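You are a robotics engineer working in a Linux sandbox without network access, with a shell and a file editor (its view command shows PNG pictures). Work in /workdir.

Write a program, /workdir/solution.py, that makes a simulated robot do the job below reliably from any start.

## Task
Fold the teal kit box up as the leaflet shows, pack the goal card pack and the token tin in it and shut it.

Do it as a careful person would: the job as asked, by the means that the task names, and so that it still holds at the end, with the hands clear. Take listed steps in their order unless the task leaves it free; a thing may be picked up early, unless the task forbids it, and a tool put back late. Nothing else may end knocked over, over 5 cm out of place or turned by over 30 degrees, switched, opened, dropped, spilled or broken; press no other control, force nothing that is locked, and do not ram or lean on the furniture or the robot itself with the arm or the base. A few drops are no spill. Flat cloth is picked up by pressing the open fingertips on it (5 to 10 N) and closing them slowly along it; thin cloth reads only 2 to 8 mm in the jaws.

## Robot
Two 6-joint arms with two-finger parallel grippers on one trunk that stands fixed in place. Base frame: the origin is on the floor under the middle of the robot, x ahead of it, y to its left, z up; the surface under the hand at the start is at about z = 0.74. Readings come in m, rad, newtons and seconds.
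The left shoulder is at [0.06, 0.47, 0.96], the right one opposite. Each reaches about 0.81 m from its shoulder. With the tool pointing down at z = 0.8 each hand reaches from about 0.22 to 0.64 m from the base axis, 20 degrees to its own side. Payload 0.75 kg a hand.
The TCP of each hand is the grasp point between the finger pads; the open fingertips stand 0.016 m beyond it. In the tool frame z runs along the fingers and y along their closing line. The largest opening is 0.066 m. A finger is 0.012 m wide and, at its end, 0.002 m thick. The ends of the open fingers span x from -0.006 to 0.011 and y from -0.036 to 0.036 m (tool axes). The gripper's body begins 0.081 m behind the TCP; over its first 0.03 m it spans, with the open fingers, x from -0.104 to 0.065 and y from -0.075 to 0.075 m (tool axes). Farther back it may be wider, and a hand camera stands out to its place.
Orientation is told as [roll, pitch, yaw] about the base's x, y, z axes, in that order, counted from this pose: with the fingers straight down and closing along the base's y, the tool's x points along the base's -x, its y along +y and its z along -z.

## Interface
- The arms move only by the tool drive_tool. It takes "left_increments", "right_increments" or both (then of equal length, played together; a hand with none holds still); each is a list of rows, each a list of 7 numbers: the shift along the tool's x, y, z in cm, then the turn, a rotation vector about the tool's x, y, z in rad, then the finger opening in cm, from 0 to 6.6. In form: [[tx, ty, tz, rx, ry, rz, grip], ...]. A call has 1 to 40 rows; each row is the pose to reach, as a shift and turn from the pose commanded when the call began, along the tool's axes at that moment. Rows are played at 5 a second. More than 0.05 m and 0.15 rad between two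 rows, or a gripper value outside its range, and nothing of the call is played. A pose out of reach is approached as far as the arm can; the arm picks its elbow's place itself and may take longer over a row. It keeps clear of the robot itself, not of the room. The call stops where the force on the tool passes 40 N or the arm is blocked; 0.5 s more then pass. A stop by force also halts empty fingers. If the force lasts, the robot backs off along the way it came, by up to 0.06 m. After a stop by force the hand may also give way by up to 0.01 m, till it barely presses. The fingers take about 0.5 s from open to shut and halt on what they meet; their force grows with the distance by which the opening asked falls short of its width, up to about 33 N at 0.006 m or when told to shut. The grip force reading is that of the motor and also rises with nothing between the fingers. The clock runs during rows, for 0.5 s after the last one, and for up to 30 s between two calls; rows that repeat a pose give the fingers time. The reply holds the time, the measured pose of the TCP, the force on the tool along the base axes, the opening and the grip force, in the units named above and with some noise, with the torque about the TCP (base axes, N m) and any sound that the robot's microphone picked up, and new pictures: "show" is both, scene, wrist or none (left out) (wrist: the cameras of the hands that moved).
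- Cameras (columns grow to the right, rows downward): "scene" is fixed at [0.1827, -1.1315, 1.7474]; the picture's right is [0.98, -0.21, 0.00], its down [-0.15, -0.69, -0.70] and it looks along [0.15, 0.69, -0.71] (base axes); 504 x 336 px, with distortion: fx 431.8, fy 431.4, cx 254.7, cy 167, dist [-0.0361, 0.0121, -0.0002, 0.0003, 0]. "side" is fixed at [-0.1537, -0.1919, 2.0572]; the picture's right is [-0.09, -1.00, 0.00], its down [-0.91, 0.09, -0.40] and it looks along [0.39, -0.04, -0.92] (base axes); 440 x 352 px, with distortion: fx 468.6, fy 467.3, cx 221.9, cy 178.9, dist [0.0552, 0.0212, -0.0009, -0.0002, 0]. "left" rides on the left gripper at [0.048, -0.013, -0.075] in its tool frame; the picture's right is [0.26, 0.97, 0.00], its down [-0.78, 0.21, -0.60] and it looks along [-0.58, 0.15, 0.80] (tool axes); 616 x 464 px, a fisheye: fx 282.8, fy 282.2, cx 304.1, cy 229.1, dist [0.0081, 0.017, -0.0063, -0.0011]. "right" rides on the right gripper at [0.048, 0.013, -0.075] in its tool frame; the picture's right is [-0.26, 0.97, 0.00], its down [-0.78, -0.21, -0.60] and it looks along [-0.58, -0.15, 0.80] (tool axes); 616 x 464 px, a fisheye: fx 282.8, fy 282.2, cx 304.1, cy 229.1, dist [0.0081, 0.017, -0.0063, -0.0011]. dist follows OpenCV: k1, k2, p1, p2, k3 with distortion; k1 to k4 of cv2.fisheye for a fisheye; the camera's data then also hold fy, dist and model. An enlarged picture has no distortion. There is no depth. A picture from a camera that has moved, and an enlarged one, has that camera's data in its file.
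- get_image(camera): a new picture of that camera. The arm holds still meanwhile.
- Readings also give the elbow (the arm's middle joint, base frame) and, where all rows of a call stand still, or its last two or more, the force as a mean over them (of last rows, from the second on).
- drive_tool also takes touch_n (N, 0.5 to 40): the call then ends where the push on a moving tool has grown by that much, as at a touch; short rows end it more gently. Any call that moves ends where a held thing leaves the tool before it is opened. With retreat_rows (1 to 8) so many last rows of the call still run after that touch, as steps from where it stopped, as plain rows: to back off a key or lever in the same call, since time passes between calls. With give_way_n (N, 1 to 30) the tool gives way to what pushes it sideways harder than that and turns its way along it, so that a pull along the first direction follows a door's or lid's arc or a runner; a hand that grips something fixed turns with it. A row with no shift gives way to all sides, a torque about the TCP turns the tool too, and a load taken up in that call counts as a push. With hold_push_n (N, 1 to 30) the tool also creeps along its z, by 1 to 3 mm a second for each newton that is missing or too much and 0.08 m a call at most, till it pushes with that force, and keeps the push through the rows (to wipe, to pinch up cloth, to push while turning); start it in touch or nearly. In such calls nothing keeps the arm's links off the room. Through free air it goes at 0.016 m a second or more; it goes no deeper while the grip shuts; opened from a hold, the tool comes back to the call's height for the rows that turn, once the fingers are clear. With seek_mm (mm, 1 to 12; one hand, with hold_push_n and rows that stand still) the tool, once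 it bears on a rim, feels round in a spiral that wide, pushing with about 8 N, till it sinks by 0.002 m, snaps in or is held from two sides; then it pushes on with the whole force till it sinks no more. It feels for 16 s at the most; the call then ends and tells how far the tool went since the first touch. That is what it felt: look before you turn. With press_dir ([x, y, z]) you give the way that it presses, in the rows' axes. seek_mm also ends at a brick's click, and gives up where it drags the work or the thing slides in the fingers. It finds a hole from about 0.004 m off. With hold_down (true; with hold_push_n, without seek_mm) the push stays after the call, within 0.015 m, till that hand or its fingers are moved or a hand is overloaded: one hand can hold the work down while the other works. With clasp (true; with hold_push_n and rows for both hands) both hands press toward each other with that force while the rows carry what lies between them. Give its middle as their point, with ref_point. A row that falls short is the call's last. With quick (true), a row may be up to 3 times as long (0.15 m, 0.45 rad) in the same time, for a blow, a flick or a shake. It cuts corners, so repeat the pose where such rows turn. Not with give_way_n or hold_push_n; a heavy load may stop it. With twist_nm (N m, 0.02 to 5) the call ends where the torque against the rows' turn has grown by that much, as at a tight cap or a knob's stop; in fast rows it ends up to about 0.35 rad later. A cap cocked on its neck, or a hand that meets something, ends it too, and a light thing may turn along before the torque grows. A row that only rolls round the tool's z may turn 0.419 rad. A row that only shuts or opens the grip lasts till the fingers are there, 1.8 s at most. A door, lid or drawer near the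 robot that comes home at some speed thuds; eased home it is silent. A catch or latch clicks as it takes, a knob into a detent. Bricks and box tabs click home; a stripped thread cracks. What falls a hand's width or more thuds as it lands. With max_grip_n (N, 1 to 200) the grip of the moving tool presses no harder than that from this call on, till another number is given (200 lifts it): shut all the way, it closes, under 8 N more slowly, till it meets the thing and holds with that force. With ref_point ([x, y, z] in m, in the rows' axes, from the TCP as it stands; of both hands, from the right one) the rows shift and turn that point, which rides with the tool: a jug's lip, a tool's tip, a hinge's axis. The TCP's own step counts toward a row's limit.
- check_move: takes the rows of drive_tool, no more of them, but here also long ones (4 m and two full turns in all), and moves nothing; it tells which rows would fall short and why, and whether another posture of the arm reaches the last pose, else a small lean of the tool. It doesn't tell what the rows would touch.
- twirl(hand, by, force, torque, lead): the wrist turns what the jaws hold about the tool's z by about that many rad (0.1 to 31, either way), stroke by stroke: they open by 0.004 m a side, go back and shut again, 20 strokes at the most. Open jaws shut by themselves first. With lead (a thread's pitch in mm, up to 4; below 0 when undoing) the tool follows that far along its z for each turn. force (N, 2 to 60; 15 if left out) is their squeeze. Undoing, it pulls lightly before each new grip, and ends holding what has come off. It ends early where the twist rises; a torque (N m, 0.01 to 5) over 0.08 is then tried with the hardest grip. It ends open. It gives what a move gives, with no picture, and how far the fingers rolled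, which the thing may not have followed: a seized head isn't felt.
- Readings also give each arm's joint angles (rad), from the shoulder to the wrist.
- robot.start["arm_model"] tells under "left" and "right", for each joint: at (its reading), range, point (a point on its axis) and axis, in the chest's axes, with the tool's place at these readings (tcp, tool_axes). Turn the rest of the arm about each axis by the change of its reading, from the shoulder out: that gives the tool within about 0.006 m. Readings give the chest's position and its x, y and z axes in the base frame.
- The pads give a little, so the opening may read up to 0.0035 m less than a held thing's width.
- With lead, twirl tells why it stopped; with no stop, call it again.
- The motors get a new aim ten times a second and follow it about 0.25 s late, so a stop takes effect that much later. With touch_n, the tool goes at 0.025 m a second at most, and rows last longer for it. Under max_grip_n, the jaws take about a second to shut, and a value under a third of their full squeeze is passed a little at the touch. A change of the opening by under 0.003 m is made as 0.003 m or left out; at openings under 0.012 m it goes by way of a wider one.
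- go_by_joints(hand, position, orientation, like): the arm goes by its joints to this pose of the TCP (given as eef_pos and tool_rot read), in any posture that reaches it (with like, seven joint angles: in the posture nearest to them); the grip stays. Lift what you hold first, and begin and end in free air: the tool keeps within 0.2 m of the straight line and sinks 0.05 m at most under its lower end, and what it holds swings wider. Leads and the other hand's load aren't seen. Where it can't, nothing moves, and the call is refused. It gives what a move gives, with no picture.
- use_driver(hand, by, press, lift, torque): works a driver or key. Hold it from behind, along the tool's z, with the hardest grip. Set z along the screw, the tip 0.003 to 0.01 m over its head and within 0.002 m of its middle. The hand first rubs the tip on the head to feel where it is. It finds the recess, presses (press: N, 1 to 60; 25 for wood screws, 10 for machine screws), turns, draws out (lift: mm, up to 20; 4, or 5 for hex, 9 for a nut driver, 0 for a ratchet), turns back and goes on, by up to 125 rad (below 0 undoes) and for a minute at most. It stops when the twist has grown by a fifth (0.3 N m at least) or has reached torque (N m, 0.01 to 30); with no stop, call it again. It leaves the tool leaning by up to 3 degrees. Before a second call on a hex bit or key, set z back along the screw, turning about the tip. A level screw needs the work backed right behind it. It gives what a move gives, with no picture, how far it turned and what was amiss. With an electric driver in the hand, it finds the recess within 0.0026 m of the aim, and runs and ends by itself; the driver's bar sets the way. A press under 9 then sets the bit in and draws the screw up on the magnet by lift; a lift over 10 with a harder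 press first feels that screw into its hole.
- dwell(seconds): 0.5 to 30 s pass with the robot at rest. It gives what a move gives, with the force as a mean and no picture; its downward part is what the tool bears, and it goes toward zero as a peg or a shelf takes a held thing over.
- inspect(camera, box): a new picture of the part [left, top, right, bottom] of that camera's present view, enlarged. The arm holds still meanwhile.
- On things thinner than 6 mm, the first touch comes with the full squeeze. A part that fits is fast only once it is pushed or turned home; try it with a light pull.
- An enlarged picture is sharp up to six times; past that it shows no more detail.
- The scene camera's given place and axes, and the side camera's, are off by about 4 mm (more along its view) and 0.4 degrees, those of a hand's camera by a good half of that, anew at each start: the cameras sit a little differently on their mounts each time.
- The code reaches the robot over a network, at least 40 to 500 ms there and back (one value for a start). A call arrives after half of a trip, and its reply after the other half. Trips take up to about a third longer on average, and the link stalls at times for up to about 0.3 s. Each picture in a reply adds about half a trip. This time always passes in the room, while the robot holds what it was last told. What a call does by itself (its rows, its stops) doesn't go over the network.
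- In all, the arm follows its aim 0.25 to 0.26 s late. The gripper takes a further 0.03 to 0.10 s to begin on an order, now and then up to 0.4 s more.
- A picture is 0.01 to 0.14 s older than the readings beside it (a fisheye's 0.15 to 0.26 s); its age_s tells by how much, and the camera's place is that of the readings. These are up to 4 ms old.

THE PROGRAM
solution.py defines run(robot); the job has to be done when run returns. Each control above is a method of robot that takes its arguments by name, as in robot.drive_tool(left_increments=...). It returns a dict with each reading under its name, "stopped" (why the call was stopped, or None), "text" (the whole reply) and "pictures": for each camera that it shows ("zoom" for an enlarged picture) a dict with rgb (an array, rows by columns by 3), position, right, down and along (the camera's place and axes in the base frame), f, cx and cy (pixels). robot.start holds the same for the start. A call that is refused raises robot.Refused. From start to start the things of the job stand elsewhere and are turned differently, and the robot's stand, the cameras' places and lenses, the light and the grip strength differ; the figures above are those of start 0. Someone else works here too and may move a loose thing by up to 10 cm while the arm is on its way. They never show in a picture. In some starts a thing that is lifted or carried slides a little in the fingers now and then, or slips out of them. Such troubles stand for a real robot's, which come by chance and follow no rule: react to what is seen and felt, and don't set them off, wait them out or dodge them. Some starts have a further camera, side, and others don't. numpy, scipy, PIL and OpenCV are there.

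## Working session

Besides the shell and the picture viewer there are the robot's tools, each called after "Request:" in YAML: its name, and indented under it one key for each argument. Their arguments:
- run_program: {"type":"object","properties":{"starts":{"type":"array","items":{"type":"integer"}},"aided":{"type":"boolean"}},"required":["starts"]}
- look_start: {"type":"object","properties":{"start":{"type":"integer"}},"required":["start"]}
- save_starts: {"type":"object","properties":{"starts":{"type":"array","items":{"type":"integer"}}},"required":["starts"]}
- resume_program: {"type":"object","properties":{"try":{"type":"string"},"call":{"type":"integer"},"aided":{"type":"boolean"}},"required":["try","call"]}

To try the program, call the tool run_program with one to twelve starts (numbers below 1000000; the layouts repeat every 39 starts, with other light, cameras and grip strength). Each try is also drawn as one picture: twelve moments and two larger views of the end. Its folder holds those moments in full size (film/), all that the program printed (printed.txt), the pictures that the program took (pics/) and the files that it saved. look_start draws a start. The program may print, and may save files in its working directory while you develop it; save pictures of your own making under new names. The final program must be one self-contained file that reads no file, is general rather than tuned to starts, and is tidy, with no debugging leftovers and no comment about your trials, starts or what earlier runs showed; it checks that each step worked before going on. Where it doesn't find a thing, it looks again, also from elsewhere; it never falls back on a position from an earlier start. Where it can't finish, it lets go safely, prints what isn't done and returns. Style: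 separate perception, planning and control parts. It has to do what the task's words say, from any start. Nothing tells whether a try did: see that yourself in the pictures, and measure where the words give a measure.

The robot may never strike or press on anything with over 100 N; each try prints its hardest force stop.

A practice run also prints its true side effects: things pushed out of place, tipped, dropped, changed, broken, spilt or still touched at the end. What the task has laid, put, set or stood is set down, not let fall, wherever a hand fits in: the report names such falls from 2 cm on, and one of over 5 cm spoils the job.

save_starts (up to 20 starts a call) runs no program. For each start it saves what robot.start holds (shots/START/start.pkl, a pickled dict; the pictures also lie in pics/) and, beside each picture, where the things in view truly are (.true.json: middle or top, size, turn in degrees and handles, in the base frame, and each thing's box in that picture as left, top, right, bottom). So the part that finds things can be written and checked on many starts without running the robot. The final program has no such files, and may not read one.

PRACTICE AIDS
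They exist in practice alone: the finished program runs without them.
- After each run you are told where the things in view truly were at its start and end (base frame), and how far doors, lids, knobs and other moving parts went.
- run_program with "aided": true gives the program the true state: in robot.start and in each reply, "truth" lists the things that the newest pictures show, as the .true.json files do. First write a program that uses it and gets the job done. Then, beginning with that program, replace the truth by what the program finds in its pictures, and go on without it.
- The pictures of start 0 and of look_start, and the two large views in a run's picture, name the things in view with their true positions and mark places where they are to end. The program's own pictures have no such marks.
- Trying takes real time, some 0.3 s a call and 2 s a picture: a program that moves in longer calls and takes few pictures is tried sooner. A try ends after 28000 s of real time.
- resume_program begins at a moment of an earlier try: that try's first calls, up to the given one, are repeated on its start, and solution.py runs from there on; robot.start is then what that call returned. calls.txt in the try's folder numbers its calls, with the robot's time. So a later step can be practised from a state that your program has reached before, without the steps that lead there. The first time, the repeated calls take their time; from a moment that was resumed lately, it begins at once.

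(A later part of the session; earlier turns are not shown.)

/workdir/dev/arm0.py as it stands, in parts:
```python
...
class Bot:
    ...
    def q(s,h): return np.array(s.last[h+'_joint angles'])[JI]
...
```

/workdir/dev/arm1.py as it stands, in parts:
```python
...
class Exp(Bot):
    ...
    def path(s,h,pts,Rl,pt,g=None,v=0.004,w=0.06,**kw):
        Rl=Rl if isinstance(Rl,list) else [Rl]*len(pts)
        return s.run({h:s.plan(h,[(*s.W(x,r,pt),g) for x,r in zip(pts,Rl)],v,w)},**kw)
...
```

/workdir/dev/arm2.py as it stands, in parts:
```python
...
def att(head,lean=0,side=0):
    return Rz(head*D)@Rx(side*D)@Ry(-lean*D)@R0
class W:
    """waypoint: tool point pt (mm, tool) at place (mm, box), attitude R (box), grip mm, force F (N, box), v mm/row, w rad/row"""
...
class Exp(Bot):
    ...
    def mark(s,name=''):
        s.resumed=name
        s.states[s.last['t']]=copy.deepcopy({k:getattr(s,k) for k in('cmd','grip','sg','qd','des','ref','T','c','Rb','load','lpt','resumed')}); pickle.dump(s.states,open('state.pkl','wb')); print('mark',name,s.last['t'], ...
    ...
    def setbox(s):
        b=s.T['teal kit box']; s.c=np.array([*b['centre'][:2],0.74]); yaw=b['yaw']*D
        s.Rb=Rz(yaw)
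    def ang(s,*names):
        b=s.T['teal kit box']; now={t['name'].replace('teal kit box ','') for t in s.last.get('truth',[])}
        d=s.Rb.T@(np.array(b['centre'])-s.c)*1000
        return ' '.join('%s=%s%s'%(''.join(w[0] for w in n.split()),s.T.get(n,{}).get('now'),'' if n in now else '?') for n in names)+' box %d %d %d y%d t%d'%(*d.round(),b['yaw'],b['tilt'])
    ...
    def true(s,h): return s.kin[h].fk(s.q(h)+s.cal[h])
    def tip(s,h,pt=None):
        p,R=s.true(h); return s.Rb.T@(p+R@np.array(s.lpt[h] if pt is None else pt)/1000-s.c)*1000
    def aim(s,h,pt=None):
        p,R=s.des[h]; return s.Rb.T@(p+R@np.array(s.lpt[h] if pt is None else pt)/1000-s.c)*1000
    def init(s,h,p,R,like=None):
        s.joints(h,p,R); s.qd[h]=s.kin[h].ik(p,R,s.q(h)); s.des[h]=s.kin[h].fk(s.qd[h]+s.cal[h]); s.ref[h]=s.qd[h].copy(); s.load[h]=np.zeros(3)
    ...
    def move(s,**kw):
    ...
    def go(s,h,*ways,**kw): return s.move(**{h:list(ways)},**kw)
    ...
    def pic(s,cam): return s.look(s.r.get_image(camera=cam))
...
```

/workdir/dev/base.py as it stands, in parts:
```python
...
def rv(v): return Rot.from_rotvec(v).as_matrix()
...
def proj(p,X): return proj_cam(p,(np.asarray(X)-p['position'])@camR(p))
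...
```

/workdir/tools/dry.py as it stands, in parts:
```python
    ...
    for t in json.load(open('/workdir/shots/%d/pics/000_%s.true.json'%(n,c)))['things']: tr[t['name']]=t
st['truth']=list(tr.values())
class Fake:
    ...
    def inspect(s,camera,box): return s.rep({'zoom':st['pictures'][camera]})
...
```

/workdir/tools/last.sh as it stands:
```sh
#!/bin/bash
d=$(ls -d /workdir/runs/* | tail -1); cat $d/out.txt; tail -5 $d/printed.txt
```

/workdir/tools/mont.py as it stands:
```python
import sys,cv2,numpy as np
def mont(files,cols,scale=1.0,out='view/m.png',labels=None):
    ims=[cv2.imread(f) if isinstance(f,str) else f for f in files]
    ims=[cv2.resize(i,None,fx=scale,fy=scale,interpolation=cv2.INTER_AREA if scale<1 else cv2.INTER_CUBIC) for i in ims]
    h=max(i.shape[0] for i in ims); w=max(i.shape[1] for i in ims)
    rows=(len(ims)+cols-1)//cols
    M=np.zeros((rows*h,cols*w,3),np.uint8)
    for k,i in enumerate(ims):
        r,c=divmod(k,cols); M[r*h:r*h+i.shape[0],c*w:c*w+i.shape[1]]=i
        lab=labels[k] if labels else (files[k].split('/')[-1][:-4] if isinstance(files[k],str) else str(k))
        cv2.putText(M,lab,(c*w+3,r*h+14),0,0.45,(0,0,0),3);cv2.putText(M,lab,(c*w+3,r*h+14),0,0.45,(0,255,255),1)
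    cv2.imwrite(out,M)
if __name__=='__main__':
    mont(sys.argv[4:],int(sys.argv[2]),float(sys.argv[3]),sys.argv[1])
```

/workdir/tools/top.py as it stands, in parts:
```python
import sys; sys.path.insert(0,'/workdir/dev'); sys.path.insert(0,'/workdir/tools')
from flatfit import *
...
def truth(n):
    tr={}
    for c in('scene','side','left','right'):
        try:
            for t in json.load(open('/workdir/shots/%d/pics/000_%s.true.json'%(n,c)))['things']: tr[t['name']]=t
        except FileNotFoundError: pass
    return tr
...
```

```bash
cd /workdir; tools/last.sh
```

```text
resume 48.2 48.2
touch l [40.6 45.5  0.4] e[ 1.6  2.4 -1.6] F[  0   2 -24] r [130.8 -24.1  -1.2] e[ 3.8 -4.1 -1.2] F[-7 -5  3] rs=4.1 box 0 0 1 y-6 t0
push l [40.6 45.5  0.4] e[ 1.6  2.4 -1.6] F[ 10  -2 -29] r [126.1 -22.5   1.1] e[-0.9 -2.5  1.1] F[-15  -1   3] rs=7.2 box 0 0 1 y-6 t0
th 5 l [40.6 45.5  0.4] e[ 1.6  2.4 -1.6] F[ 10  -4 -29] r [125.3 -22.3   6.1] e[-1.5 -2.3  2.3] F[-16   1   5] rs=13.7 box 0 0 1 y-6 t0
th 10 l [40.6 45.5  0.4] e[ 1.6  2.4 -1.6] F[ 10  -2 -30] r [124.4 -22.5   8.9] e[-1.9 -2.5  1.4] F[-17  -1   5] rs=18.2 box 0 0 1 y-6 t0
th 15 l [40.6 45.5  0.4] e[ 1.6  2.4 -1.6] F[ 10  -2 -29] r [123.5 -22.6  12.4] e[-2.  -2.6  1.2] F[-15  -2   6] rs=22.5 box 0 0 1 y-6 t0
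th 20 l [40.6 45.5  0.4] e[ 1.6  2.4 -1.6] F[  9  -2 -29] r [121.5 -22.6  16. ] e[-2.9 -2.6  1.3] F[-16  -2   5] rs=28.2 box 0 0 1 y-6 t0
th 25 l [40.6 45.5  0.4] e[ 1.6  2.4 -1.6] F[ 10  -2 -28] r [119.8 -22.1  20.1] e[-3.2 -2.1  1.9] F[-14   0   5] rs=33.8 box 0 0 1 y-6 t0
th 30 l [40.6 45.5  0.4] e[ 1.6  2.4 -1.6] F[  9  -1 -28] r [111.7 -16.3  23.8] e[-9.5  3.7  2.3] F[-12  -1   4] rs=48.5 box 0 0 1 y-6 t0
th 40 l [40.8 45.4  0.5] e[ 1.8  2.3 -1.5] F[  5   1 -30] r [ 98.8 -11.8  28.3] e[-18.1   8.2   0.7] F[-11  -4   5] rs=67.1 box 0 0 1 y-6 t0
th 50 l [40.7 45.7 -0. ] e[ 1.7  2.5 -2. ] F[  2   3 -29] r [ 94.7 -12.3  29.7] e[-16.9   7.7  -3.2] F[-10  -6   8] rs=73.9 box 0 0 1 y-6 t0
th 65 l [40.7 45.1  0.7] e[ 1.7  1.9 -1.3] F[  9  -6 -28] r [ 89.1 -13.3  37.6] e[-13.    6.7  -1.4] F[-10  -5   7] rs=84.4 box 0 0 1 y-6 t0
mark up 64.0 wall 22
over l [40.6 45.3  0.5] e[ 1.6  2.1 -1.5] F[  9  -4 -29] r [ 74.9 -12.7  37.1] e[-10.1   7.3   4.1] F[-8 -4  0] rs=105.6 box 0 0 1 y-6 t0
over l [40.6 45.3  0.5] e[ 1.6  2.1 -1.5] F[ 10  -4 -29] r [ 64.5 -13.9  33.6] e[-10.5   6.1   1.6] F[-9 -5  2] rs=123.2 box 0 0 1 y-6 t0
over l [41.4 45.8  0.8] e[ 2.4  2.6 -1.2] F[ 10  -5 -30] r [ 60.2 -15.4  34.1] e[-4.8  4.6  4.1] F[-12  -7   3] rs=126.2 box 0 0 1 y-6 t0
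over l [41.4 45.8  0.8] e[ 2.4  2.6 -1.2] F[ 11  -5 -29] r [ 60.6 -15.5  34.2] e[2.6 4.5 9.2] F[-13  -7   0] rs=126.7 box 0 0 1 y-6 t0
back l [41.  45.2  1.1] e[ 2.   2.1 -0.9] F[ -1   3 -26] r [105.  -19.6  44.3] e[-0.   0.4 -0.7] F[ 5  4 -1] rs=70.4 box 0 0 1 y-6 t0
free l [41.  45.2  1.1] e[ 2.   2.1 -0.9] F[ -1   2 -26] r [107.3 -20.2  90.7] e[ 2.3 -0.2  0.7] F[-1 -1  4] rs=70.4 box 0 0 1 y-6 t0
later l [40.4 45.6  0.5] e[ 1.4  2.4 -1.5] F[ -1   2 -26] r [108.1 -19.6  93.9] e[3.1 0.4 3.9] F[-2 -1  3] rs=70.4 box 0 0 1 y-6 t0
mark end 84.8 wall 46
```

```bash
cd /workdir; cat > solution.py <<'EOF'
import sys; sys.path.insert(0,'/workdir/dev')
from arm2 import *
def run(robot):
    sys.stdout=open('out.txt','w',buffering=1); b=Exp(robot)
    b.init(L,np.array([0.35,0.12,1.0]),R0); b.init(Rt,np.array([0.33,-0.28,1.0]),R0)
    H=(9,0,16); OL=(9,-33,16); OU=(-3,-33,16); V=-40
    b.go(L,W((20,55,60),att(-90,45),H,0),W((20,55,8),v=10),W((20,55,2),v=3),W(F=(0,0,-22)))
    b.pic('scene')
    def S(t):
        th=b.T['right side']['now']; a=b.tip(Rt,OL); c=b.tip(Rt,OU)
        print(t,'th',th,'lo',a,'hi z %.1f'%c[2],'overlap %.1f'%(43*np.sin(th*D)-min(a[2],c[2])-1.4),b.ang()); return th
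    arc=lambda th,v=V:(84+43*np.cos(th*D),v,43*np.sin(th*D))
    for name,N,l0,t0 in(('walk',8,0,4),('tilt',8,20,4),('slice',8,20,8),('low',4,20,4),('walk',5,0,4),('walk2',8,-12,4)):
        b.setbox(); print('--',name,N,l0,t0); O=OL if l0>0 else OU
        b.go(Rt,W((135,V,25),att(90,l0,t0),O,66),W((135,V,6),v=10),W((135,V,0),v=3),W(F=(0,0,-4)),W((127,V,0),v=2))
        b.move(left=[W(F=(N*.4,0,-22),n=3)],right=[W(F=(-N,0,-4),n=3)]); S('push')
        b.go(Rt,W(arc(3),F=(-N,0,0),v=2),W(arc(11),v=2)); S('lift')
        if name[:4]=='walk':
            for l in(10,20,30): b.go(Rt,W(R=att(90,l,t0+4),w=0.06)); S('lean %d'%l)
        if name=='tilt':
            for t in(15,28): b.go(Rt,W(R=att(90,l0,t),w=0.06)); S('tilt %d'%t)
        if name=='low': b.go(Rt,W(arc(17),v=2)); S('more')
        p=b.aim(Rt)
        for dv in(8,16,24):
            b.go(Rt,W(p+[0,dv,0],v=3)); 
            if S('slice %d'%dv)<3 or b.T['right side']['now']>17: break
        b.move(left=[W(F=(0,0,-22))],right=[W(F=(0,0,0)),W(p+[15,0,4],v=4),W((142,V,25))]); S('off')
    b.mark('end')
EOF
python3 tools/dry.py 0 2>&1 | tail -1
```

```text
KeyError: 'right side'
```

```bash
cd /workdir; sed -i "s/^st\['truth'\]=list(tr.values())/for k in('left side','right side','left back ear','right back ear','left front ear','right front ear','front wall','wall top','inner wall','back wall','lid','lid flap','left lid wing','right lid wing'): tr.setdefault('teal kit box '+k,dict(name='teal kit box '+k,now=0.))\nst['truth']=list(tr.values())/" tools/dry.py; python3 tools/dry.py 0 2>&1 | tail -1
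```

```text
dry ok 46 calls 84 s
```

Request:
run_program:
  starts: [0]
  aided: true

```text
start 0: the program ran to its end; ended at 86 s after 46 calls; force stops 0; side effects: kit box is still touched; picture: runs/017_start0/film.png
truly, at the start (base frame, m): teal kit box middle [0.326, -0.105, 0.741], turned -3.0 degrees; goal card pack middle [0.554, -0.119, 0.749], turned -78.0 degrees; teal kit box inside top [0.326, -0.103, 0.743], turned -3.0 degrees; token tin middle [0.527, 0.025, 0.749], turned -111.0 degrees; teal kit box inner wall middle [0.319, -0.247, 0.741], turned to 0.0 degrees (shut 90.0, open 0.0); teal kit box wall top middle [0.32, -0.223, 0.741], turned to -0.0 degrees (shut 90.0, open 0.0); teal kit box front wall middle [0.321, -0.198, 0.741], turned to -0.0 degrees (shut 90.0, open 0.0); teal kit box right front ear middle [0.426, -0.206, 0.741], turned to -0.0 degrees (shut 90.0, open 0.0); teal kit box lid middle [0.336, 0.076, 0.741], turned to 0.0 degrees (shut 90.0, open 0.0); teal kit box back wall middle [0.331, -0.012, 0.741], turned to -0.0 degrees (shut 90.0, open 0.0); teal kit box left front ear middle [0.216, -0.194, 0.741], turned to -0.0 degrees (shut 90.0, open 0.0); teal kit box right lid wing middle [0.432, 0.074, 0.741], turned to 0.0 degrees (shut 90.0, open 0.0); box leaflet middle [0.529, -0.475, 0.873], turned -90.0 degrees; teal kit box right back ear middle [0.436, -0.018, 0.741], turned to 0.0 degrees (shut 90.0, open 0.0); teal kit box lid flap middle [0.34, 0.159, 0.741], turned to 0.0 degrees (shut 90.0, open 0.0); teal kit box left lid wing middle [0.241, 0.084, 0.741], turned to 0.0 degrees (shut 90.0, open 0.0)
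truly, at the end (base frame, m): teal kit box middle [0.315, -0.101, 0.741], turned -13.0 degrees; goal card pack middle [0.554, -0.119, 0.749], turned -78.0 degrees; teal kit box inside top [0.315, -0.099, 0.743], turned -13.0 degrees; token tin middle [0.527, 0.025, 0.749], turned -111.0 degrees; teal kit box back wall middle [0.336, -0.01, 0.742], turned to 0.1 degrees (shut 90.0, open 0.0); teal kit box right side middle [0.418, -0.124, 0.741], turned to 0.0 degrees (shut 90.0, open 0.0); teal kit box right front ear middle [0.397, -0.217, 0.742], turned to 0.0 degrees (shut 90.0, open 0.0); teal kit box right back ear middle [0.438, -0.034, 0.742], turned to 0.1 degrees (shut 90.0, open 0.0); teal kit box lid middle [0.355, 0.076, 0.742], turned to -0.1 degrees (shut 90.0, open 0.0); teal kit box left back ear middle [0.233, 0.013, 0.742], turned to 0.0 degrees (shut 90.0, open 0.0); teal kit box front wall middle [0.294, -0.192, 0.742], turned to 0.1 degrees (shut 90.0, open 0.0); teal kit box left side middle [0.212, -0.077, 0.742], turned to 0.0 degrees (shut 90.0, open 0.0); teal kit box wall top middle [0.289, -0.216, 0.742], turned to 0.0 degrees (shut 90.0, open 0.0); teal kit box right lid wing middle [0.449, 0.058, 0.742], turned to 0.0 degrees (shut 90.0, open 0.0); teal kit box inner wall middle [0.283, -0.24, 0.742], turned to 0.0 degrees (shut 90.0, open 0.0); teal kit box left lid wing middle [0.263, 0.1, 0.742], turned to -0.0 degrees (shut 90.0, open 0.0)
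truly, parts that move: teal kit box inner wall turns from 90 (shut) to 0 (open) degrees: 0 at the start, 0 to 0 on the way, 0 at the end; teal kit box wall top turns from 90 (shut) to 0 (open) degrees: -0 at the start, -0 to -0 on the way, 0 at the end; teal kit box front wall turns from 90 (shut) to 0 (open) degrees: -0 at the start, -0 to 0.1 on the way, 0.1 at the end; teal kit box right front ear turns from 90 (shut) to 0 (open) degrees: -0 at the start, -0 to -0 on the way, 0 at the end; teal kit box lid turns from 90 (shut) to 0 (open) degrees: 0 at the start, -0.1 to 0 on the way, -0.1 at the end; teal kit box back wall turns from 90 (shut) to 0 (open) degrees: -0 at the start, -0 to 0.1 on the way, 0.1 at the end; teal kit box left front ear turns from 90 (shut) to 0 (open) degrees: -0 at the start, -0 to -0 on the way, 0 at the end; teal kit box right lid wing turns from 90 (shut) to 0 (open) degrees: 0 at the start, 0 to 0 on the way, 0 at the end
```

```bash
cd /workdir; tools/last.sh
```

```text
-- walk 8 0 4
push th 0.0 lo [123.9 -56.2  -1.9] hi z -1.7 overlap 0.5  box -1 1 1 y-4 t0
lift th 7.2 lo [121.  -58.5   3.5] hi z 3.6 overlap 0.5  box -3 1 1 y-5 t0
lean 10 th 7.5 lo [121.5 -56.2   4.7] hi z 6.7 overlap -0.5  box -3 1 1 y-5 t0
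lean 20 th 4.5 lo [121.2 -54.7   2.7] hi z 6.7 overlap -0.7  box -3 1 1 y-5 t0
lean 30 th 1.7 lo [120.6 -54.9  -0. ] hi z 5.7 overlap -0.1  box -3 1 1 y-6 t0
slice 8 th 0.0 lo [122.1 -47.5  -0.6] hi z 5.2 overlap -0.8  box -3 2 1 y-6 t0
off th 0.0 lo [140.7 -51.   17.6] hi z 23.5 overlap -19.0  box -3 2 1 y-6 t0
-- tilt 8 20 4
push th 0.2 lo [125.8 -43.7  -0.8] hi z 3.3 overlap -0.5  box -1 0 1 y-6 t0
lift th 9.4 lo [124.3 -46.    5.1] hi z 9.2 overlap 0.5  box -2 0 1 y-6 t0
tilt 15 th 0.0 lo [ 95.9 -23.    6.1] hi z 10.1 overlap -7.5  box -2 0 1 y-7 t0
tilt 28 th 0.0 lo [ 96.4 -21.7   8.4] hi z 12.0 overlap -9.8  box -1 0 1 y-7 t0
slice 8 th 0.0 lo [ 96.  -13.8   8.8] hi z 12.4 overlap -10.2  box -1 0 1 y-7 t0
off th 0.0 lo [142.8 -39.   25.7] hi z 29.3 overlap -27.1  box -1 0 1 y-7 t0
-- slice 8 20 8
push th 0.3 lo [125.6 -43.7  -1.2] hi z 2.9 overlap -0.0  box -1 0 1 y-7 t0
lift th 10.0 lo [124.4 -45.2   6.6] hi z 10.6 overlap -0.5  box -2 0 1 y-8 t0
slice 8 th 0.0 lo [ 94.1 -15.5   4.2] hi z 8.2 overlap -5.6  box -2 1 1 y-8 t0
off th 0.0 lo [143.7 -38.7  25.2] hi z 29.3 overlap -26.6  box -2 1 1 y-8 t0
-- low 4 20 4
push th 0.1 lo [127.3 -42.9  -1. ] hi z 3.0 overlap -0.3  box 0 0 1 y-8 t0
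lift th 9.6 lo [126.4 -43.6   6. ] hi z 10.0 overlap -0.2  box 0 0 1 y-8 t0
more th 0.0 lo [108.2 -32.5   9.1] hi z 13.1 overlap -10.5  box -1 0 1 y-8 t0
slice 8 th 0.0 lo [110.5 -24.4  10.2] hi z 14.3 overlap -11.6  box 0 0 1 y-8 t0
off th 0.0 lo [143.2 -39.8  25.6] hi z 29.7 overlap -27.0  box 0 0 1 y-8 t0
-- walk 5 0 4
push th 0.0 lo [125.  -54.8  -2.1] hi z -2.0 overlap 0.7  box -1 0 1 y-9 t0
lift th 8.5 lo [123.4 -56.1   4.6] hi z 4.6 overlap 0.4  box -2 0 1 y-9 t0
lean 10 th 6.2 lo [123.5 -55.2   3.2] hi z 5.2 overlap 0.0  box -2 0 1 y-9 t0
lean 20 th 4.6 lo [123.4 -54.5   2.5] hi z 6.4 overlap -0.5  box -2 0 1 y-9 t0
lean 30 th 2.9 lo [124.1 -53.7   1.9] hi z 7.8 overlap -1.2  box -2 0 1 y-9 t0
slice 8 th -0.0 lo [117.7 -39.1   2. ] hi z 7.9 overlap -3.4  box -2 0 1 y-10 t0
off th 0.0 lo [143.6 -49.2  22.2] hi z 28.2 overlap -23.6  box -2 0 1 y-10 t0
-- walk2 8 -12 4
push th 0.0 lo [121.4 -53.6   0.6] hi z -1.6 overlap 0.2  box -3 1 1 y-12 t0
lift th 8.6 lo [120.  -54.9   7.4] hi z 5.1 overlap -0.1  box -4 1 1 y-13 t0
lean 10 th 0.0 lo [ 93.1 -35.9   2.8] hi z 4.8 overlap -4.2  box -4 1 1 y-13 t0
lean 20 th 0.0 lo [ 94.1 -36.9   1.5] hi z 5.4 overlap -2.9  box -4 1 1 y-13 t0
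lean 30 th -0.0 lo [ 94.5 -36.3   1.3] hi z 7.1 overlap -2.7  box -3 1 1 y-13 t0
slice 8 th -0.0 lo [ 99.4 -29.4   1.5] hi z 7.3 overlap -2.9  box -3 1 1 y-13 t0
off th 0.0 lo [142.  -49.   20.1] hi z 26.0 overlap -21.5  box -3 0 1 y-13 t0
mark end 86.4 wall 109
```

```bash
cd /workdir; cat > solution.py <<'EOF'
import sys; sys.path.insert(0,'/workdir/dev')
from arm2 import *
def run(robot):
    sys.stdout=open('out.txt','w',buffering=1); b=Exp(robot); b.Rb=np.eye(3)
    b.init(L,np.array([0.35,0.1,1.0]),R0); b.init(Rt,np.array([0.25,-0.65,0.95]),R0)
    p=robot.start['pictures']['scene']; out=[]
    P=np.array([0.38,-0.05,0.88]); d=P+[0,0.04,0.04]-p['position']; d/=np.linalg.norm(d)
    z=np.array([0,-.7,-.7]); z-=d*(z@d); z/=np.linalg.norm(z); R=np.c_[d,np.cross(z,d),z]
    for roll,g in((0,66),(90,66),(90,0),(180,0),(45,66)):
        b.go(L,W((P-b.c)*1000,R@Rz(roll*D),(0,0,0),g,w=0.12,n=4)); 
        c=proj(p,P-z*0.08); r=robot.inspect(camera='scene',box=[int(c[0]-65),int(c[1]-55),int(c[0]+65),int(c[1]+55)])
        out.append((r['pictures']['zoom'],b.true(L))); print(b.q(L)/D)
    pickle.dump(out,open('g.pkl','wb'))
EOF
python3 tools/dry.py 0 2>&1 | tail -1; cat /tmp/dry/out.txt
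```

```text
AssertionError: ('reach', 'left', array([380., -50., 880.]), array([  51.4,   38.6,   74.3,   33.5,   40.8, -174.8]))
[ 51.3  38.4  73.2  33.7  40.9 -65.5]
[  51.3   38.3   73.3   33.8   40.8 -155.6]
[  51.3   38.3   73.3   33.8   40.8 -155.6]
```

```bash
cd /workdir; sed -i 's/((0,66),(90,66),(90,0),(180,0),(45,66))/((90,66),(0,66),(-90,0),(-180,0))/' solution.py; python3 tools/dry.py 0 2>&1 | tail -1; python3 -c "
import pickle,numpy as np
s=pickle.load(open('shots/0/start.pkl','rb')); print(np.degrees(s['arm_model']['left']['range']).round()); print(np.round(s['arm_model']['left']['point'],3), s['arm_model']['left']['tcp'])"
```

```text
AssertionError: ('reach', 'left', array([375.5, -26.9, 898.4]), array([ 48.2,  37.5,  71.7,  35.8,  53.6, 176.4]))
[[-175.  175.]
 [-104.   70.]
 [   0.    0.]
 [   2.  178.]
 [-175.  175.]
 [-105.  126.]
 [-175.  175.]]
[[ 0.06   0.47  -0.048]
 [ 0.06   0.47   0.   ]
 [ 0.06   0.47   0.   ]
 [ 0.184  0.289  0.213]
 [ 0.295  0.126  0.246]
 [ 0.351  0.044  0.262]
 [ 0.35   0.046  0.157]] [0.3491, 0.0471, 0.0623]
```

Request:
run_program:
  starts: [0]
  aided: true

```text
start 0: the program crashed; ended at 4 s after 2 calls; force stops 0; side effects: none; picture: runs/018_start0/film.png
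truly, at the start (base frame, m): teal kit box middle [0.326, -0.105, 0.741], turned -3.0 degrees; goal card pack middle [0.554, -0.119, 0.749], turned -78.0 degrees; teal kit box inside top [0.326, -0.103, 0.743], turned -3.0 degrees; token tin middle [0.527, 0.025, 0.749], turned -111.0 degrees; teal kit box inner wall middle [0.319, -0.247, 0.741], turned to 0.0 degrees (shut 90.0, open 0.0); teal kit box wall top middle [0.32, -0.223, 0.741], turned to -0.0 degrees (shut 90.0, open 0.0); teal kit box front wall middle [0.321, -0.198, 0.741], turned to -0.0 degrees (shut 90.0, open 0.0); teal kit box right front ear middle [0.426, -0.206, 0.741], turned to -0.0 degrees (shut 90.0, open 0.0); teal kit box lid middle [0.336, 0.076, 0.741], turned to 0.0 degrees (shut 90.0, open 0.0); teal kit box back wall middle [0.331, -0.012, 0.741], turned to -0.0 degrees (shut 90.0, open 0.0); teal kit box left front ear middle [0.216, -0.194, 0.741], turned to -0.0 degrees (shut 90.0, open 0.0); teal kit box right lid wing middle [0.432, 0.074, 0.741], turned to 0.0 degrees (shut 90.0, open 0.0); box leaflet middle [0.529, -0.475, 0.873], turned -90.0 degrees; teal kit box right back ear middle [0.436, -0.018, 0.741], turned to 0.0 degrees (shut 90.0, open 0.0); teal kit box lid flap middle [0.34, 0.159, 0.741], turned to 0.0 degrees (shut 90.0, open 0.0); teal kit box left lid wing middle [0.241, 0.084, 0.741], turned to 0.0 degrees (shut 90.0, open 0.0)
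truly, at the end (base frame, m): teal kit box middle [0.326, -0.105, 0.741], turned -3.0 degrees; goal card pack middle [0.554, -0.119, 0.749], turned -78.0 degrees; teal kit box inside top [0.326, -0.103, 0.743], turned -3.0 degrees; token tin middle [0.527, 0.025, 0.749], turned -111.0 degrees; teal kit box lid middle [0.336, 0.076, 0.741], turned to 0.0 degrees (shut 90.0, open 0.0); teal kit box lid flap middle [0.34, 0.159, 0.741], turned to 0.0 degrees (shut 90.0, open 0.0); teal kit box right lid wing middle [0.432, 0.074, 0.741], turned to 0.0 degrees (shut 90.0, open 0.0); teal kit box left lid wing middle [0.241, 0.084, 0.741], turned to 0.0 degrees (shut 90.0, open 0.0); teal kit box back wall middle [0.331, -0.012, 0.741], turned to -0.0 degrees (shut 90.0, open 0.0); teal kit box right back ear middle [0.436, -0.018, 0.741], turned to 0.0 degrees (shut 90.0, open 0.0); teal kit box left back ear middle [0.226, -0.007, 0.741], turned to 0.0 degrees (shut 90.0, open 0.0); teal kit box right side middle [0.432, -0.111, 0.741], turned to 0.0 degrees (shut 90.0, open 0.0); red wedge middle [0.235, -0.929, 0.757], turned 90.0 degrees; hub disc middle [0.35, -0.9, 0.745], turned -90.0 degrees; box leaflet middle [0.529, -0.475, 0.873], turned -90.0 degrees; teal kit box left side middle [0.221, -0.099, 0.741], turned to 0.0 degrees (shut 90.0, open 0.0)
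truly, parts that move: teal kit box inner wall turns from 90 (shut) to 0 (open) degrees: 0 at the start, 0 to 0 on the way, 0 at the end; teal kit box wall top turns from 90 (shut) to 0 (open) degrees: -0 at the start, -0 to -0 on the way, -0 at the end; teal kit box front wall turns from 90 (shut) to 0 (open) degrees: -0 at the start, -0 to -0 on the way, -0 at the end; teal kit box right front ear turns from 90 (shut) to 0 (open) degrees: -0 at the start, -0 to -0 on the way, -0 at the end; teal kit box lid turns from 90 (shut) to 0 (open) degrees: 0 at the start, 0 to 0 on the way, 0 at the end; teal kit box back wall turns from 90 (shut) to 0 (open) degrees: -0 at the start, -0 to -0 on the way, -0 at the end; teal kit box left front ear turns from 90 (shut) to 0 (open) degrees: -0 at the start, -0 to -0 on the way, -0 at the end; teal kit box right lid wing turns from 90 (shut) to 0 (open) degrees: 0 at the start, 0 to 0 on the way, 0 at the end
Traceback (most recent call last):
  File "solution.py", line 10, in run
    b.go(L,W((P-b.c)*1000,R@Rz(roll*D),(0,0,0),g,w=0.12,n=4));
    ~~~~^^^^^^^^^^^^^^^^^^^^^^^^^^^^^^^^^^^^^^^^^^^^^^^^^^^^^
  File "/workdir/dev/arm2.py", line 73, in go
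    def go(s,h,*ways,**kw): return s.move(**{h:list(ways)},**kw)
                                   ~~~~~~^^^^^^^^^^^^^^^^^^^^^^^
  File "/workdir/dev/arm2.py", line 64, in move
    assert np.linalg.norm(K.fk(q+s.cal[h])[0]-p)<1e-3 and q[2]>0.1 and (q>K.rng[:,0]+.03).all() and (q<K.rng[:,1]-.03).all(),('reach',h,p*1000,q/D)
           ^^^^^^^^^^^^^^^^^^^^^^^^^^^^^^^^^^^^^^^^^^^^^^^^^^^^^^^^^^^^^^^^^^^^^^^^^^^^^^^^^^^^^^^^^^^^^^^^^^^^^^^^^^^^^^^^^
AssertionError: ('reach', 'left', array([375.5, -26.9, 898.4]), array([ 48.2,  37.5,  71.7,  35.8,  53.6, 176.4]))
```

```bash
cd /workdir; cat > /tmp/g.py <<'EOF'
import sys,glob; sys.path.insert(0,'/workdir/dev'); sys.path.insert(0,'/workdir/tools')
from base import *; from mont import mont
out=pickle.load(open(sorted(glob.glob('/workdir/runs/*/g.pkl'))[-1],'rb')); ims=[]
for (p,(t,R)),ax in zip(out,(0,1,0,1)):
    p={k:(np.array(v) if isinstance(v,list) else v) for k,v in p.items()}
    a=np.arange(-130,130,.5); z=np.arange(-220,40,.5); A,Z=np.meshgrid(a,z); X=t+(A[...,None]*R[:,ax]+Z[...,None]*R[:,2])/1000
    uv=proj(p,X).astype(np.float32); im=cv2.remap(np.ascontiguousarray(p['rgb'][...,::-1]),uv[...,0],uv[...,1],cv2.INTER_LINEAR); im=(255*(im/255.)**.6).astype(np.uint8)
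    for k in range(-120,130,20):
        for j in range(-220,40,20): cv2.circle(im,(int((k+130)*2),int((j+220)*2)),1,(0,0,255),-1)
        cv2.putText(im,str(k),(int((k+130)*2)-10,515),0,.33,(0,255,255),1)
    for j in range(-200,40,20): cv2.putText(im,str(j),(0,int((j+220)*2)+3),0,.33,(0,255,255),1)
    ims.append(im)
mont(ims,2,1,'/workdir/view/m.png',['x','y','x','y'])
EOF
python3 /tmp/g.py
```

```text
Traceback (most recent call last):
  File "/tmp/g.py", line 3, in <module>
    out=pickle.load(open(sorted(glob.glob('/workdir/runs/*/g.pkl'))[-1],'rb')); ims=[]
                         ~~~~~~~~~~~~~~~~~~~~~~~~~~~~~~~~~~~~~~~~~~^^^^
IndexError: list index out of range
```

```bash
cd /workdir; sed -i 's/((90,66),(0,66),(-90,0),(-180,0))/((0,66),(90,66),(0,0),(-90,0))/' solution.py; python3 tools/dry.py 0 2>&1 | tail -1; sed -i 's/(0,1,0,1)/(1,0,1,0)/; s/\[.x.,.y.,.x.,.y.\]/list("yxyx")/' /tmp/g.py
```

```text
dry ok 10 calls 17 s
```

Request:
run_program:
  starts: [0]
  aided: true

```text
start 0: the program ran to its end; ended at 18 s after 10 calls; force stops 0; side effects: none; picture: runs/019_start0/film.png
truly, at the start (base frame, m): teal kit box middle [0.326, -0.105, 0.741], turned -3.0 degrees; goal card pack middle [0.554, -0.119, 0.749], turned -78.0 degrees; teal kit box inside top [0.326, -0.103, 0.743], turned -3.0 degrees; token tin middle [0.527, 0.025, 0.749], turned -111.0 degrees; teal kit box inner wall middle [0.319, -0.247, 0.741], turned to 0.0 degrees (shut 90.0, open 0.0); teal kit box wall top middle [0.32, -0.223, 0.741], turned to -0.0 degrees (shut 90.0, open 0.0); teal kit box front wall middle [0.321, -0.198, 0.741], turned to -0.0 degrees (shut 90.0, open 0.0); teal kit box right front ear middle [0.426, -0.206,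 0.741], turned to -0.0 degrees (shut 90.0, open 0.0); teal kit box lid middle [0.336, 0.076, 0.741], turned to 0.0 degrees (shut 90.0, open 0.0); teal kit box back wall middle [0.331, -0.012, 0.741], turned to -0.0 degrees (shut 90.0, open 0.0); teal kit box left front ear middle [0.216, -0.194, 0.741], turned to -0.0 degrees (shut 90.0, open 0.0); teal kit box right lid wing middle [0.432, 0.074, 0.741], turned to 0.0 degrees (shut 90.0, open 0.0); box leaflet middle [0.529, -0.475, 0.873], turned -90.0 degrees; teal kit box right back ear middle [0.436, -0.018, 0.741], turned to 0.0 degrees (shut 90.0, open 0.0); teal kit box lid flap middle [0.34, 0.159, 0.741], turned to 0.0 degrees (shut 90.0, open 0.0); teal kit box left lid wing middle [0.241, 0.084, 0.741], turned to 0.0 degrees (shut 90.0, open 0.0)
truly, at the end (base frame, m): teal kit box middle [0.326, -0.105, 0.741], turned -3.0 degrees; goal card pack middle [0.554, -0.119, 0.749], turned -78.0 degrees; teal kit box inside top [0.326, -0.103, 0.743], turned -3.0 degrees; token tin middle [0.527, 0.025, 0.749], turned -111.0 degrees; teal kit box right back ear middle [0.436, -0.018, 0.741], turned to 0.0 degrees (shut 90.0, open 0.0); teal kit box back wall middle [0.331, -0.012, 0.741], turned to -0.0 degrees (shut 90.0, open 0.0); teal kit box right side middle [0.432, -0.111, 0.741], turned to 0.0 degrees (shut 90.0, open 0.0); teal kit box right lid wing middle [0.432, 0.074, 0.741], turned to 0.0 degrees (shut 90.0, open 0.0); teal kit box lid middle [0.336, 0.076, 0.741], turned to 0.0 degrees (shut 90.0, open 0.0); teal kit box front wall middle [0.321, -0.198, 0.741], turned to -0.0 degrees (shut 90.0, open 0.0); teal kit box right front ear middle [0.426, -0.206, 0.741], turned to -0.0 degrees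 (shut 90.0, open 0.0); teal kit box left back ear middle [0.226, -0.007, 0.741], turned to 0.0 degrees (shut 90.0, open 0.0); teal kit box left side middle [0.221, -0.099, 0.741], turned to 0.0 degrees (shut 90.0, open 0.0); teal kit box wall top middle [0.32, -0.223, 0.741], turned to -0.0 degrees (shut 90.0, open 0.0); teal kit box left lid wing middle [0.241, 0.084, 0.741], turned to 0.0 degrees (shut 90.0, open 0.0); teal kit box inner wall middle [0.319, -0.247, 0.741], turned to 0.0 degrees (shut 90.0, open 0.0)
truly, parts that move: teal kit box inner wall turns from 90 (shut) to 0 (open) degrees: 0 at the start, 0 to 0 on the way, 0 at the end; teal kit box wall top turns from 90 (shut) to 0 (open) degrees: -0 at the start, -0 to -0 on the way, -0 at the end; teal kit box front wall turns from 90 (shut) to 0 (open) degrees: -0 at the start, -0 to -0 on the way, -0 at the end; teal kit box right front ear turns from 90 (shut) to 0 (open) degrees: -0 at the start, -0 to -0 on the way, -0 at the end; teal kit box lid turns from 90 (shut) to 0 (open) degrees: 0 at the start, 0 to 0 on the way, 0 at the end; teal kit box back wall turns from 90 (shut) to 0 (open) degrees: -0 at the start, -0 to -0 on the way, -0 at the end; teal kit box left front ear turns from 90 (shut) to 0 (open) degrees: -0 at the start, -0 to -0 on the way, -0 at the end; teal kit box right lid wing turns from 90 (shut) to 0 (open) degrees: 0 at the start, 0 to 0 on the way, 0 at the end
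```

```bash
cd /workdir; python3 /tmp/g.py
```

```text
(no output)
```

View /workdir/view/m.png

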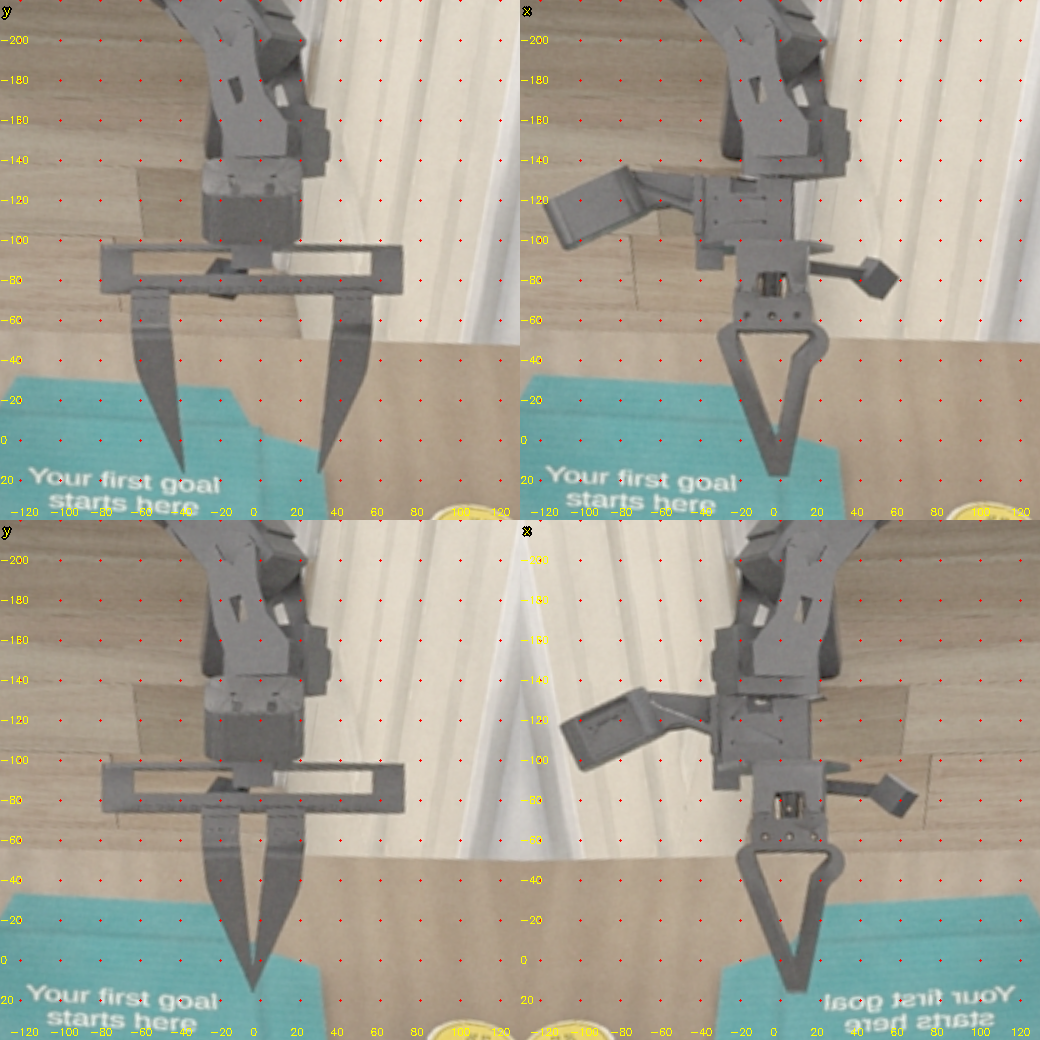

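```bash
cd /workdir; cat > dev/model.py <<'EOF'
from base import *
from scipy.spatial import cKDTree
HT=1.35
def _mir(P): return [(-u,v) for u,v in P[::-1]]
def _sym(P): return P+_mir(P)
# name: parent, hinge point (u,v), outward direction, outline (mm, flat, counter-clockwise)
PAN={'floor':(None,None,None,_sym([(84,-71.6),(84,71.6)])),
 'front wall':('floor',(0,-71.6),(0,-1),_sym([(84,-114.7),(84,-71.6)])),
 'wall top':('front wall',(0,-114.7),(0,-1),_sym([(81.5,-121.4),(81.5,-114.7)])),
 'inner wall':('wall top',(0,-121.4),(0,-1),_sym([(78.5,-162),(81.5,-121.4)])),
 'back wall':('floor',(0,71.6),(0,1),_sym([(84,71.6),(84,114.7)])),
 'lid':('back wall',(0,114.7),(0,1),_sym([(79.7,114.7),(79.7,247.6)])),
 'lid flap':('lid',(0,247.6),(0,1),_sym([(74.5,247.6),(63,282)]))}
for n,s in(('right',1),('left',-1)):
    f=(lambda P:P) if s>0 else _mir
    PAN[n+' side']=('floor',(84*s,0),(s,0),f([(84,-68.2),(127.2,-68.2),(127.2,68.2),(84,68.2)]))
    PAN[n+' front ear']=(n+' side',(0,-68.2),(0,-1),f([(86.8,-123.5),(115,-123.5),(125,-107),(125,-68.2),(86.8,-68.2)]))
    PAN[n+' back ear']=(n+' side',(0,68.2),(0,1),f([(86.8,68.2),(125,68.2),(125,100),(115,117.5),(86.8,117.5)]))
    PAN[n+' lid wing']=('lid',(79.6*s,0),(s,0),f([(79.6,120.5),(88,123),(98,131),(108,144),(114.5,158),(114.5,227),(79.6,240.5)]))
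def frames(ang):
    T={'floor':(np.eye(3),np.zeros(3))}
    for n,(par,hp,o,_) in PAN.items():
        if par:
            R,t=T[par]; Q=rv(np.array([o[1],-o[0],0.])*ang.get(n,0)*D); p=np.array([*hp,HT]); T[n]=(R@Q,t+R@(p-Q@p))
    return T
def _hull(A,B,n=3.):
    A,B=np.array(A,float),np.array(B,float); out=[]
    for t in np.linspace(0,1,int(np.linalg.norm(A.mean(0)-B.mean(0))/n)+2):
        P=A+(B-A)*t
        for i in range(4):
            a,b=P[i],P[(i+1)%4]; k=int(np.linalg.norm(a-b)/n)+1; out+=[a+(b-a)*j/k for j in range(k)]
    return np.array(out)
def _q(x0,x1,y0,y1,z): return [(x0,y0,z),(x1,y0,z),(x1,y1,z),(x0,y1,z)]
FING=np.vstack([_hull(_q(-3,9,0,2,16),_q(-26,30,6,25,-48)),_hull(_q(-26,30,6,25,-48),_q(-19,19,7,25,-74),5)])
BODY=np.vstack([_hull(_q(-15,21,-75,75,-74),_q(-15,21,-75,75,-98),6),_hull(_q(43,65,-24,24,-70),_q(20,65,-24,24,-92),6),_hull(_q(-40,13,-25,25,-86),_q(-40,13,-25,25,-133),8),_hull(_q(-110,-95,-25,25,-97),_q(-110,-40,-25,25,-137),8),_hull(_q(-33,33,-33,33,-133),_q(-33,33,-33,33,-220),10)])
def hand(w): return {'f+':FING+[0,w/2,0],'f-':FING*[1,-1,1]-[0,w/2,0],'body':BODY}
def pdist(X,T,n):
    R,t=T[n]; Y=(X-t)@R; P=np.array(PAN[n][3],float); E=np.roll(P,-1,0)-P; N=np.c_[E[:,1],-E[:,0]]/np.linalg.norm(E,axis=1)[:,None]
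    d=(Y[:,:2]@N.T-(P*N).sum(1)).max(1); z=np.abs(Y[:,2]-HT)-HT
    return np.where((d<0)&(z<0),np.maximum(d,z),np.hypot(np.maximum(d,0),np.maximum(z,0))).min()
def draw(ang,hands,view,size=420,scale=0.9,ctr=(0,40,50)):
    """orthographic sketch; view=(azimuth, elevation); hands: list of (p mm, R, w) in the box frame"""
    a,e=view[0]*D,view[1]*D; d=np.array([np.cos(a)*np.cos(e),np.sin(a)*np.cos(e),np.sin(e)]); r=np.array([-np.sin(a),np.cos(a),0]); up=np.cross(d,r)
    px=lambda X: np.round(np.c_[(X-ctr)@r,-(X-ctr)@up]*scale+size/2).astype(np.int32)
    im=np.full((size,size,3),255,np.uint8); T=frames(ang)
    for n,(R,t) in T.items():
        P=np.c_[PAN[n][3],np.full(len(PAN[n][3]),HT)]@R.T+t; cv2.polylines(im,[px(P)],True,(130,130,0),1,cv2.LINE_AA)
    for (p,R,w),c in zip(hands,((0,0,200),(200,0,0))):
        q=px(np.vstack(list(hand(w).values()))@R.T+p); ok=((q>=0)&(q<size)).all(1); im[q[ok,1],q[ok,0]]=c
    return im
EOF
python3 - <<'EOF'
import sys; sys.path.insert(0,'/workdir/tools')
from top import *
for n in range(20):
    t=truth(n); b=t['teal kit box']; p=t['goal card pack']; k=t['token tin']; a=p['yaw']*D
    l=t.get('box leaflet')
    print(n,'box',np.round(np.array(b['centre'][:2])*1000).astype(int),int(b['yaw']),'pack',np.round(np.array(p['centre'][:2])*1000).astype(int),int(p['yaw']),'near',round(p['centre'][0]*1000-28*abs(np.cos(a))-43*abs(np.sin(a))),'tin',np.round(np.array(k['centre'][:2])*1000).astype(int),'leaf',l and (round(l['centre'][0]*1000-96),round(l['centre'][1]*1000+210)))
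EOF
```

```text
0 box [ 326 -105] -3 pack [ 554 -119] -78 near 506 tin [527  25] leaf (433, -265)
1 box [288 -27] -25 pack [ 555 -123] -167 near 518 tin [516 104] leaf None
2 box [320  34] -37 pack [ 571 -126] -87 near 527 tin [547  -4] leaf None
3 box [329   3] -13 pack [513 -21] -144 near 465 tin [527 134] leaf None
4 box [291  11] 30 pack [482 -78] 2 near 453 tin [456 125] leaf None
5 box [251  18] -11 pack [485 -62] -56 near 434 tin [443  92] leaf None
6 box [ 328 -173] 25 pack [ 624 -110] -146 near 577 tin [584  71] leaf None
7 box [387 -99] 33 pack [629 -67] -169 near 593 tin [546  45] leaf (486, -302)
8 box [263  -8] 6 pack [476 -55] 15 near 438 tin [463 113] leaf None
9 box [279 116] 17 pack [518  20] -123 near 467 tin [437 200] leaf None
10 box [309  82] 16 pack [504 -24] -100 near 457 tin [524  87] leaf None
11 box [345 -57] 25 pack [598 -99] -1 near 569 tin [567  51] leaf None
12 box [435   3] 23 pack [624 149] -155 near 580 tin [620 -99] leaf None
13 box [318 -37] -9 pack [572  99] 31 near 526 tin [529 -65] leaf (429, -246)
14 box [290 -21] -39 pack [545  61] -17 near 506 tin [529 213] leaf None
15 box [303 -32] 12 pack [526 -70] 84 near 480 tin [477 193] leaf None
16 box [263  -2] 32 pack [485  20] -40 near 436 tin [480 189] leaf (381, -159)
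17 box [353 -72] -14 pack [ 563 -149] -30 near 517 tin [609 -46] leaf None
18 box [ 330 -159] 16 pack [ 601 -222] -164 near 562 tin [ 567 -105] leaf None
19 box [282  93] 2 pack [522  83] 146 near 475 tin [578 197] leaf None
```

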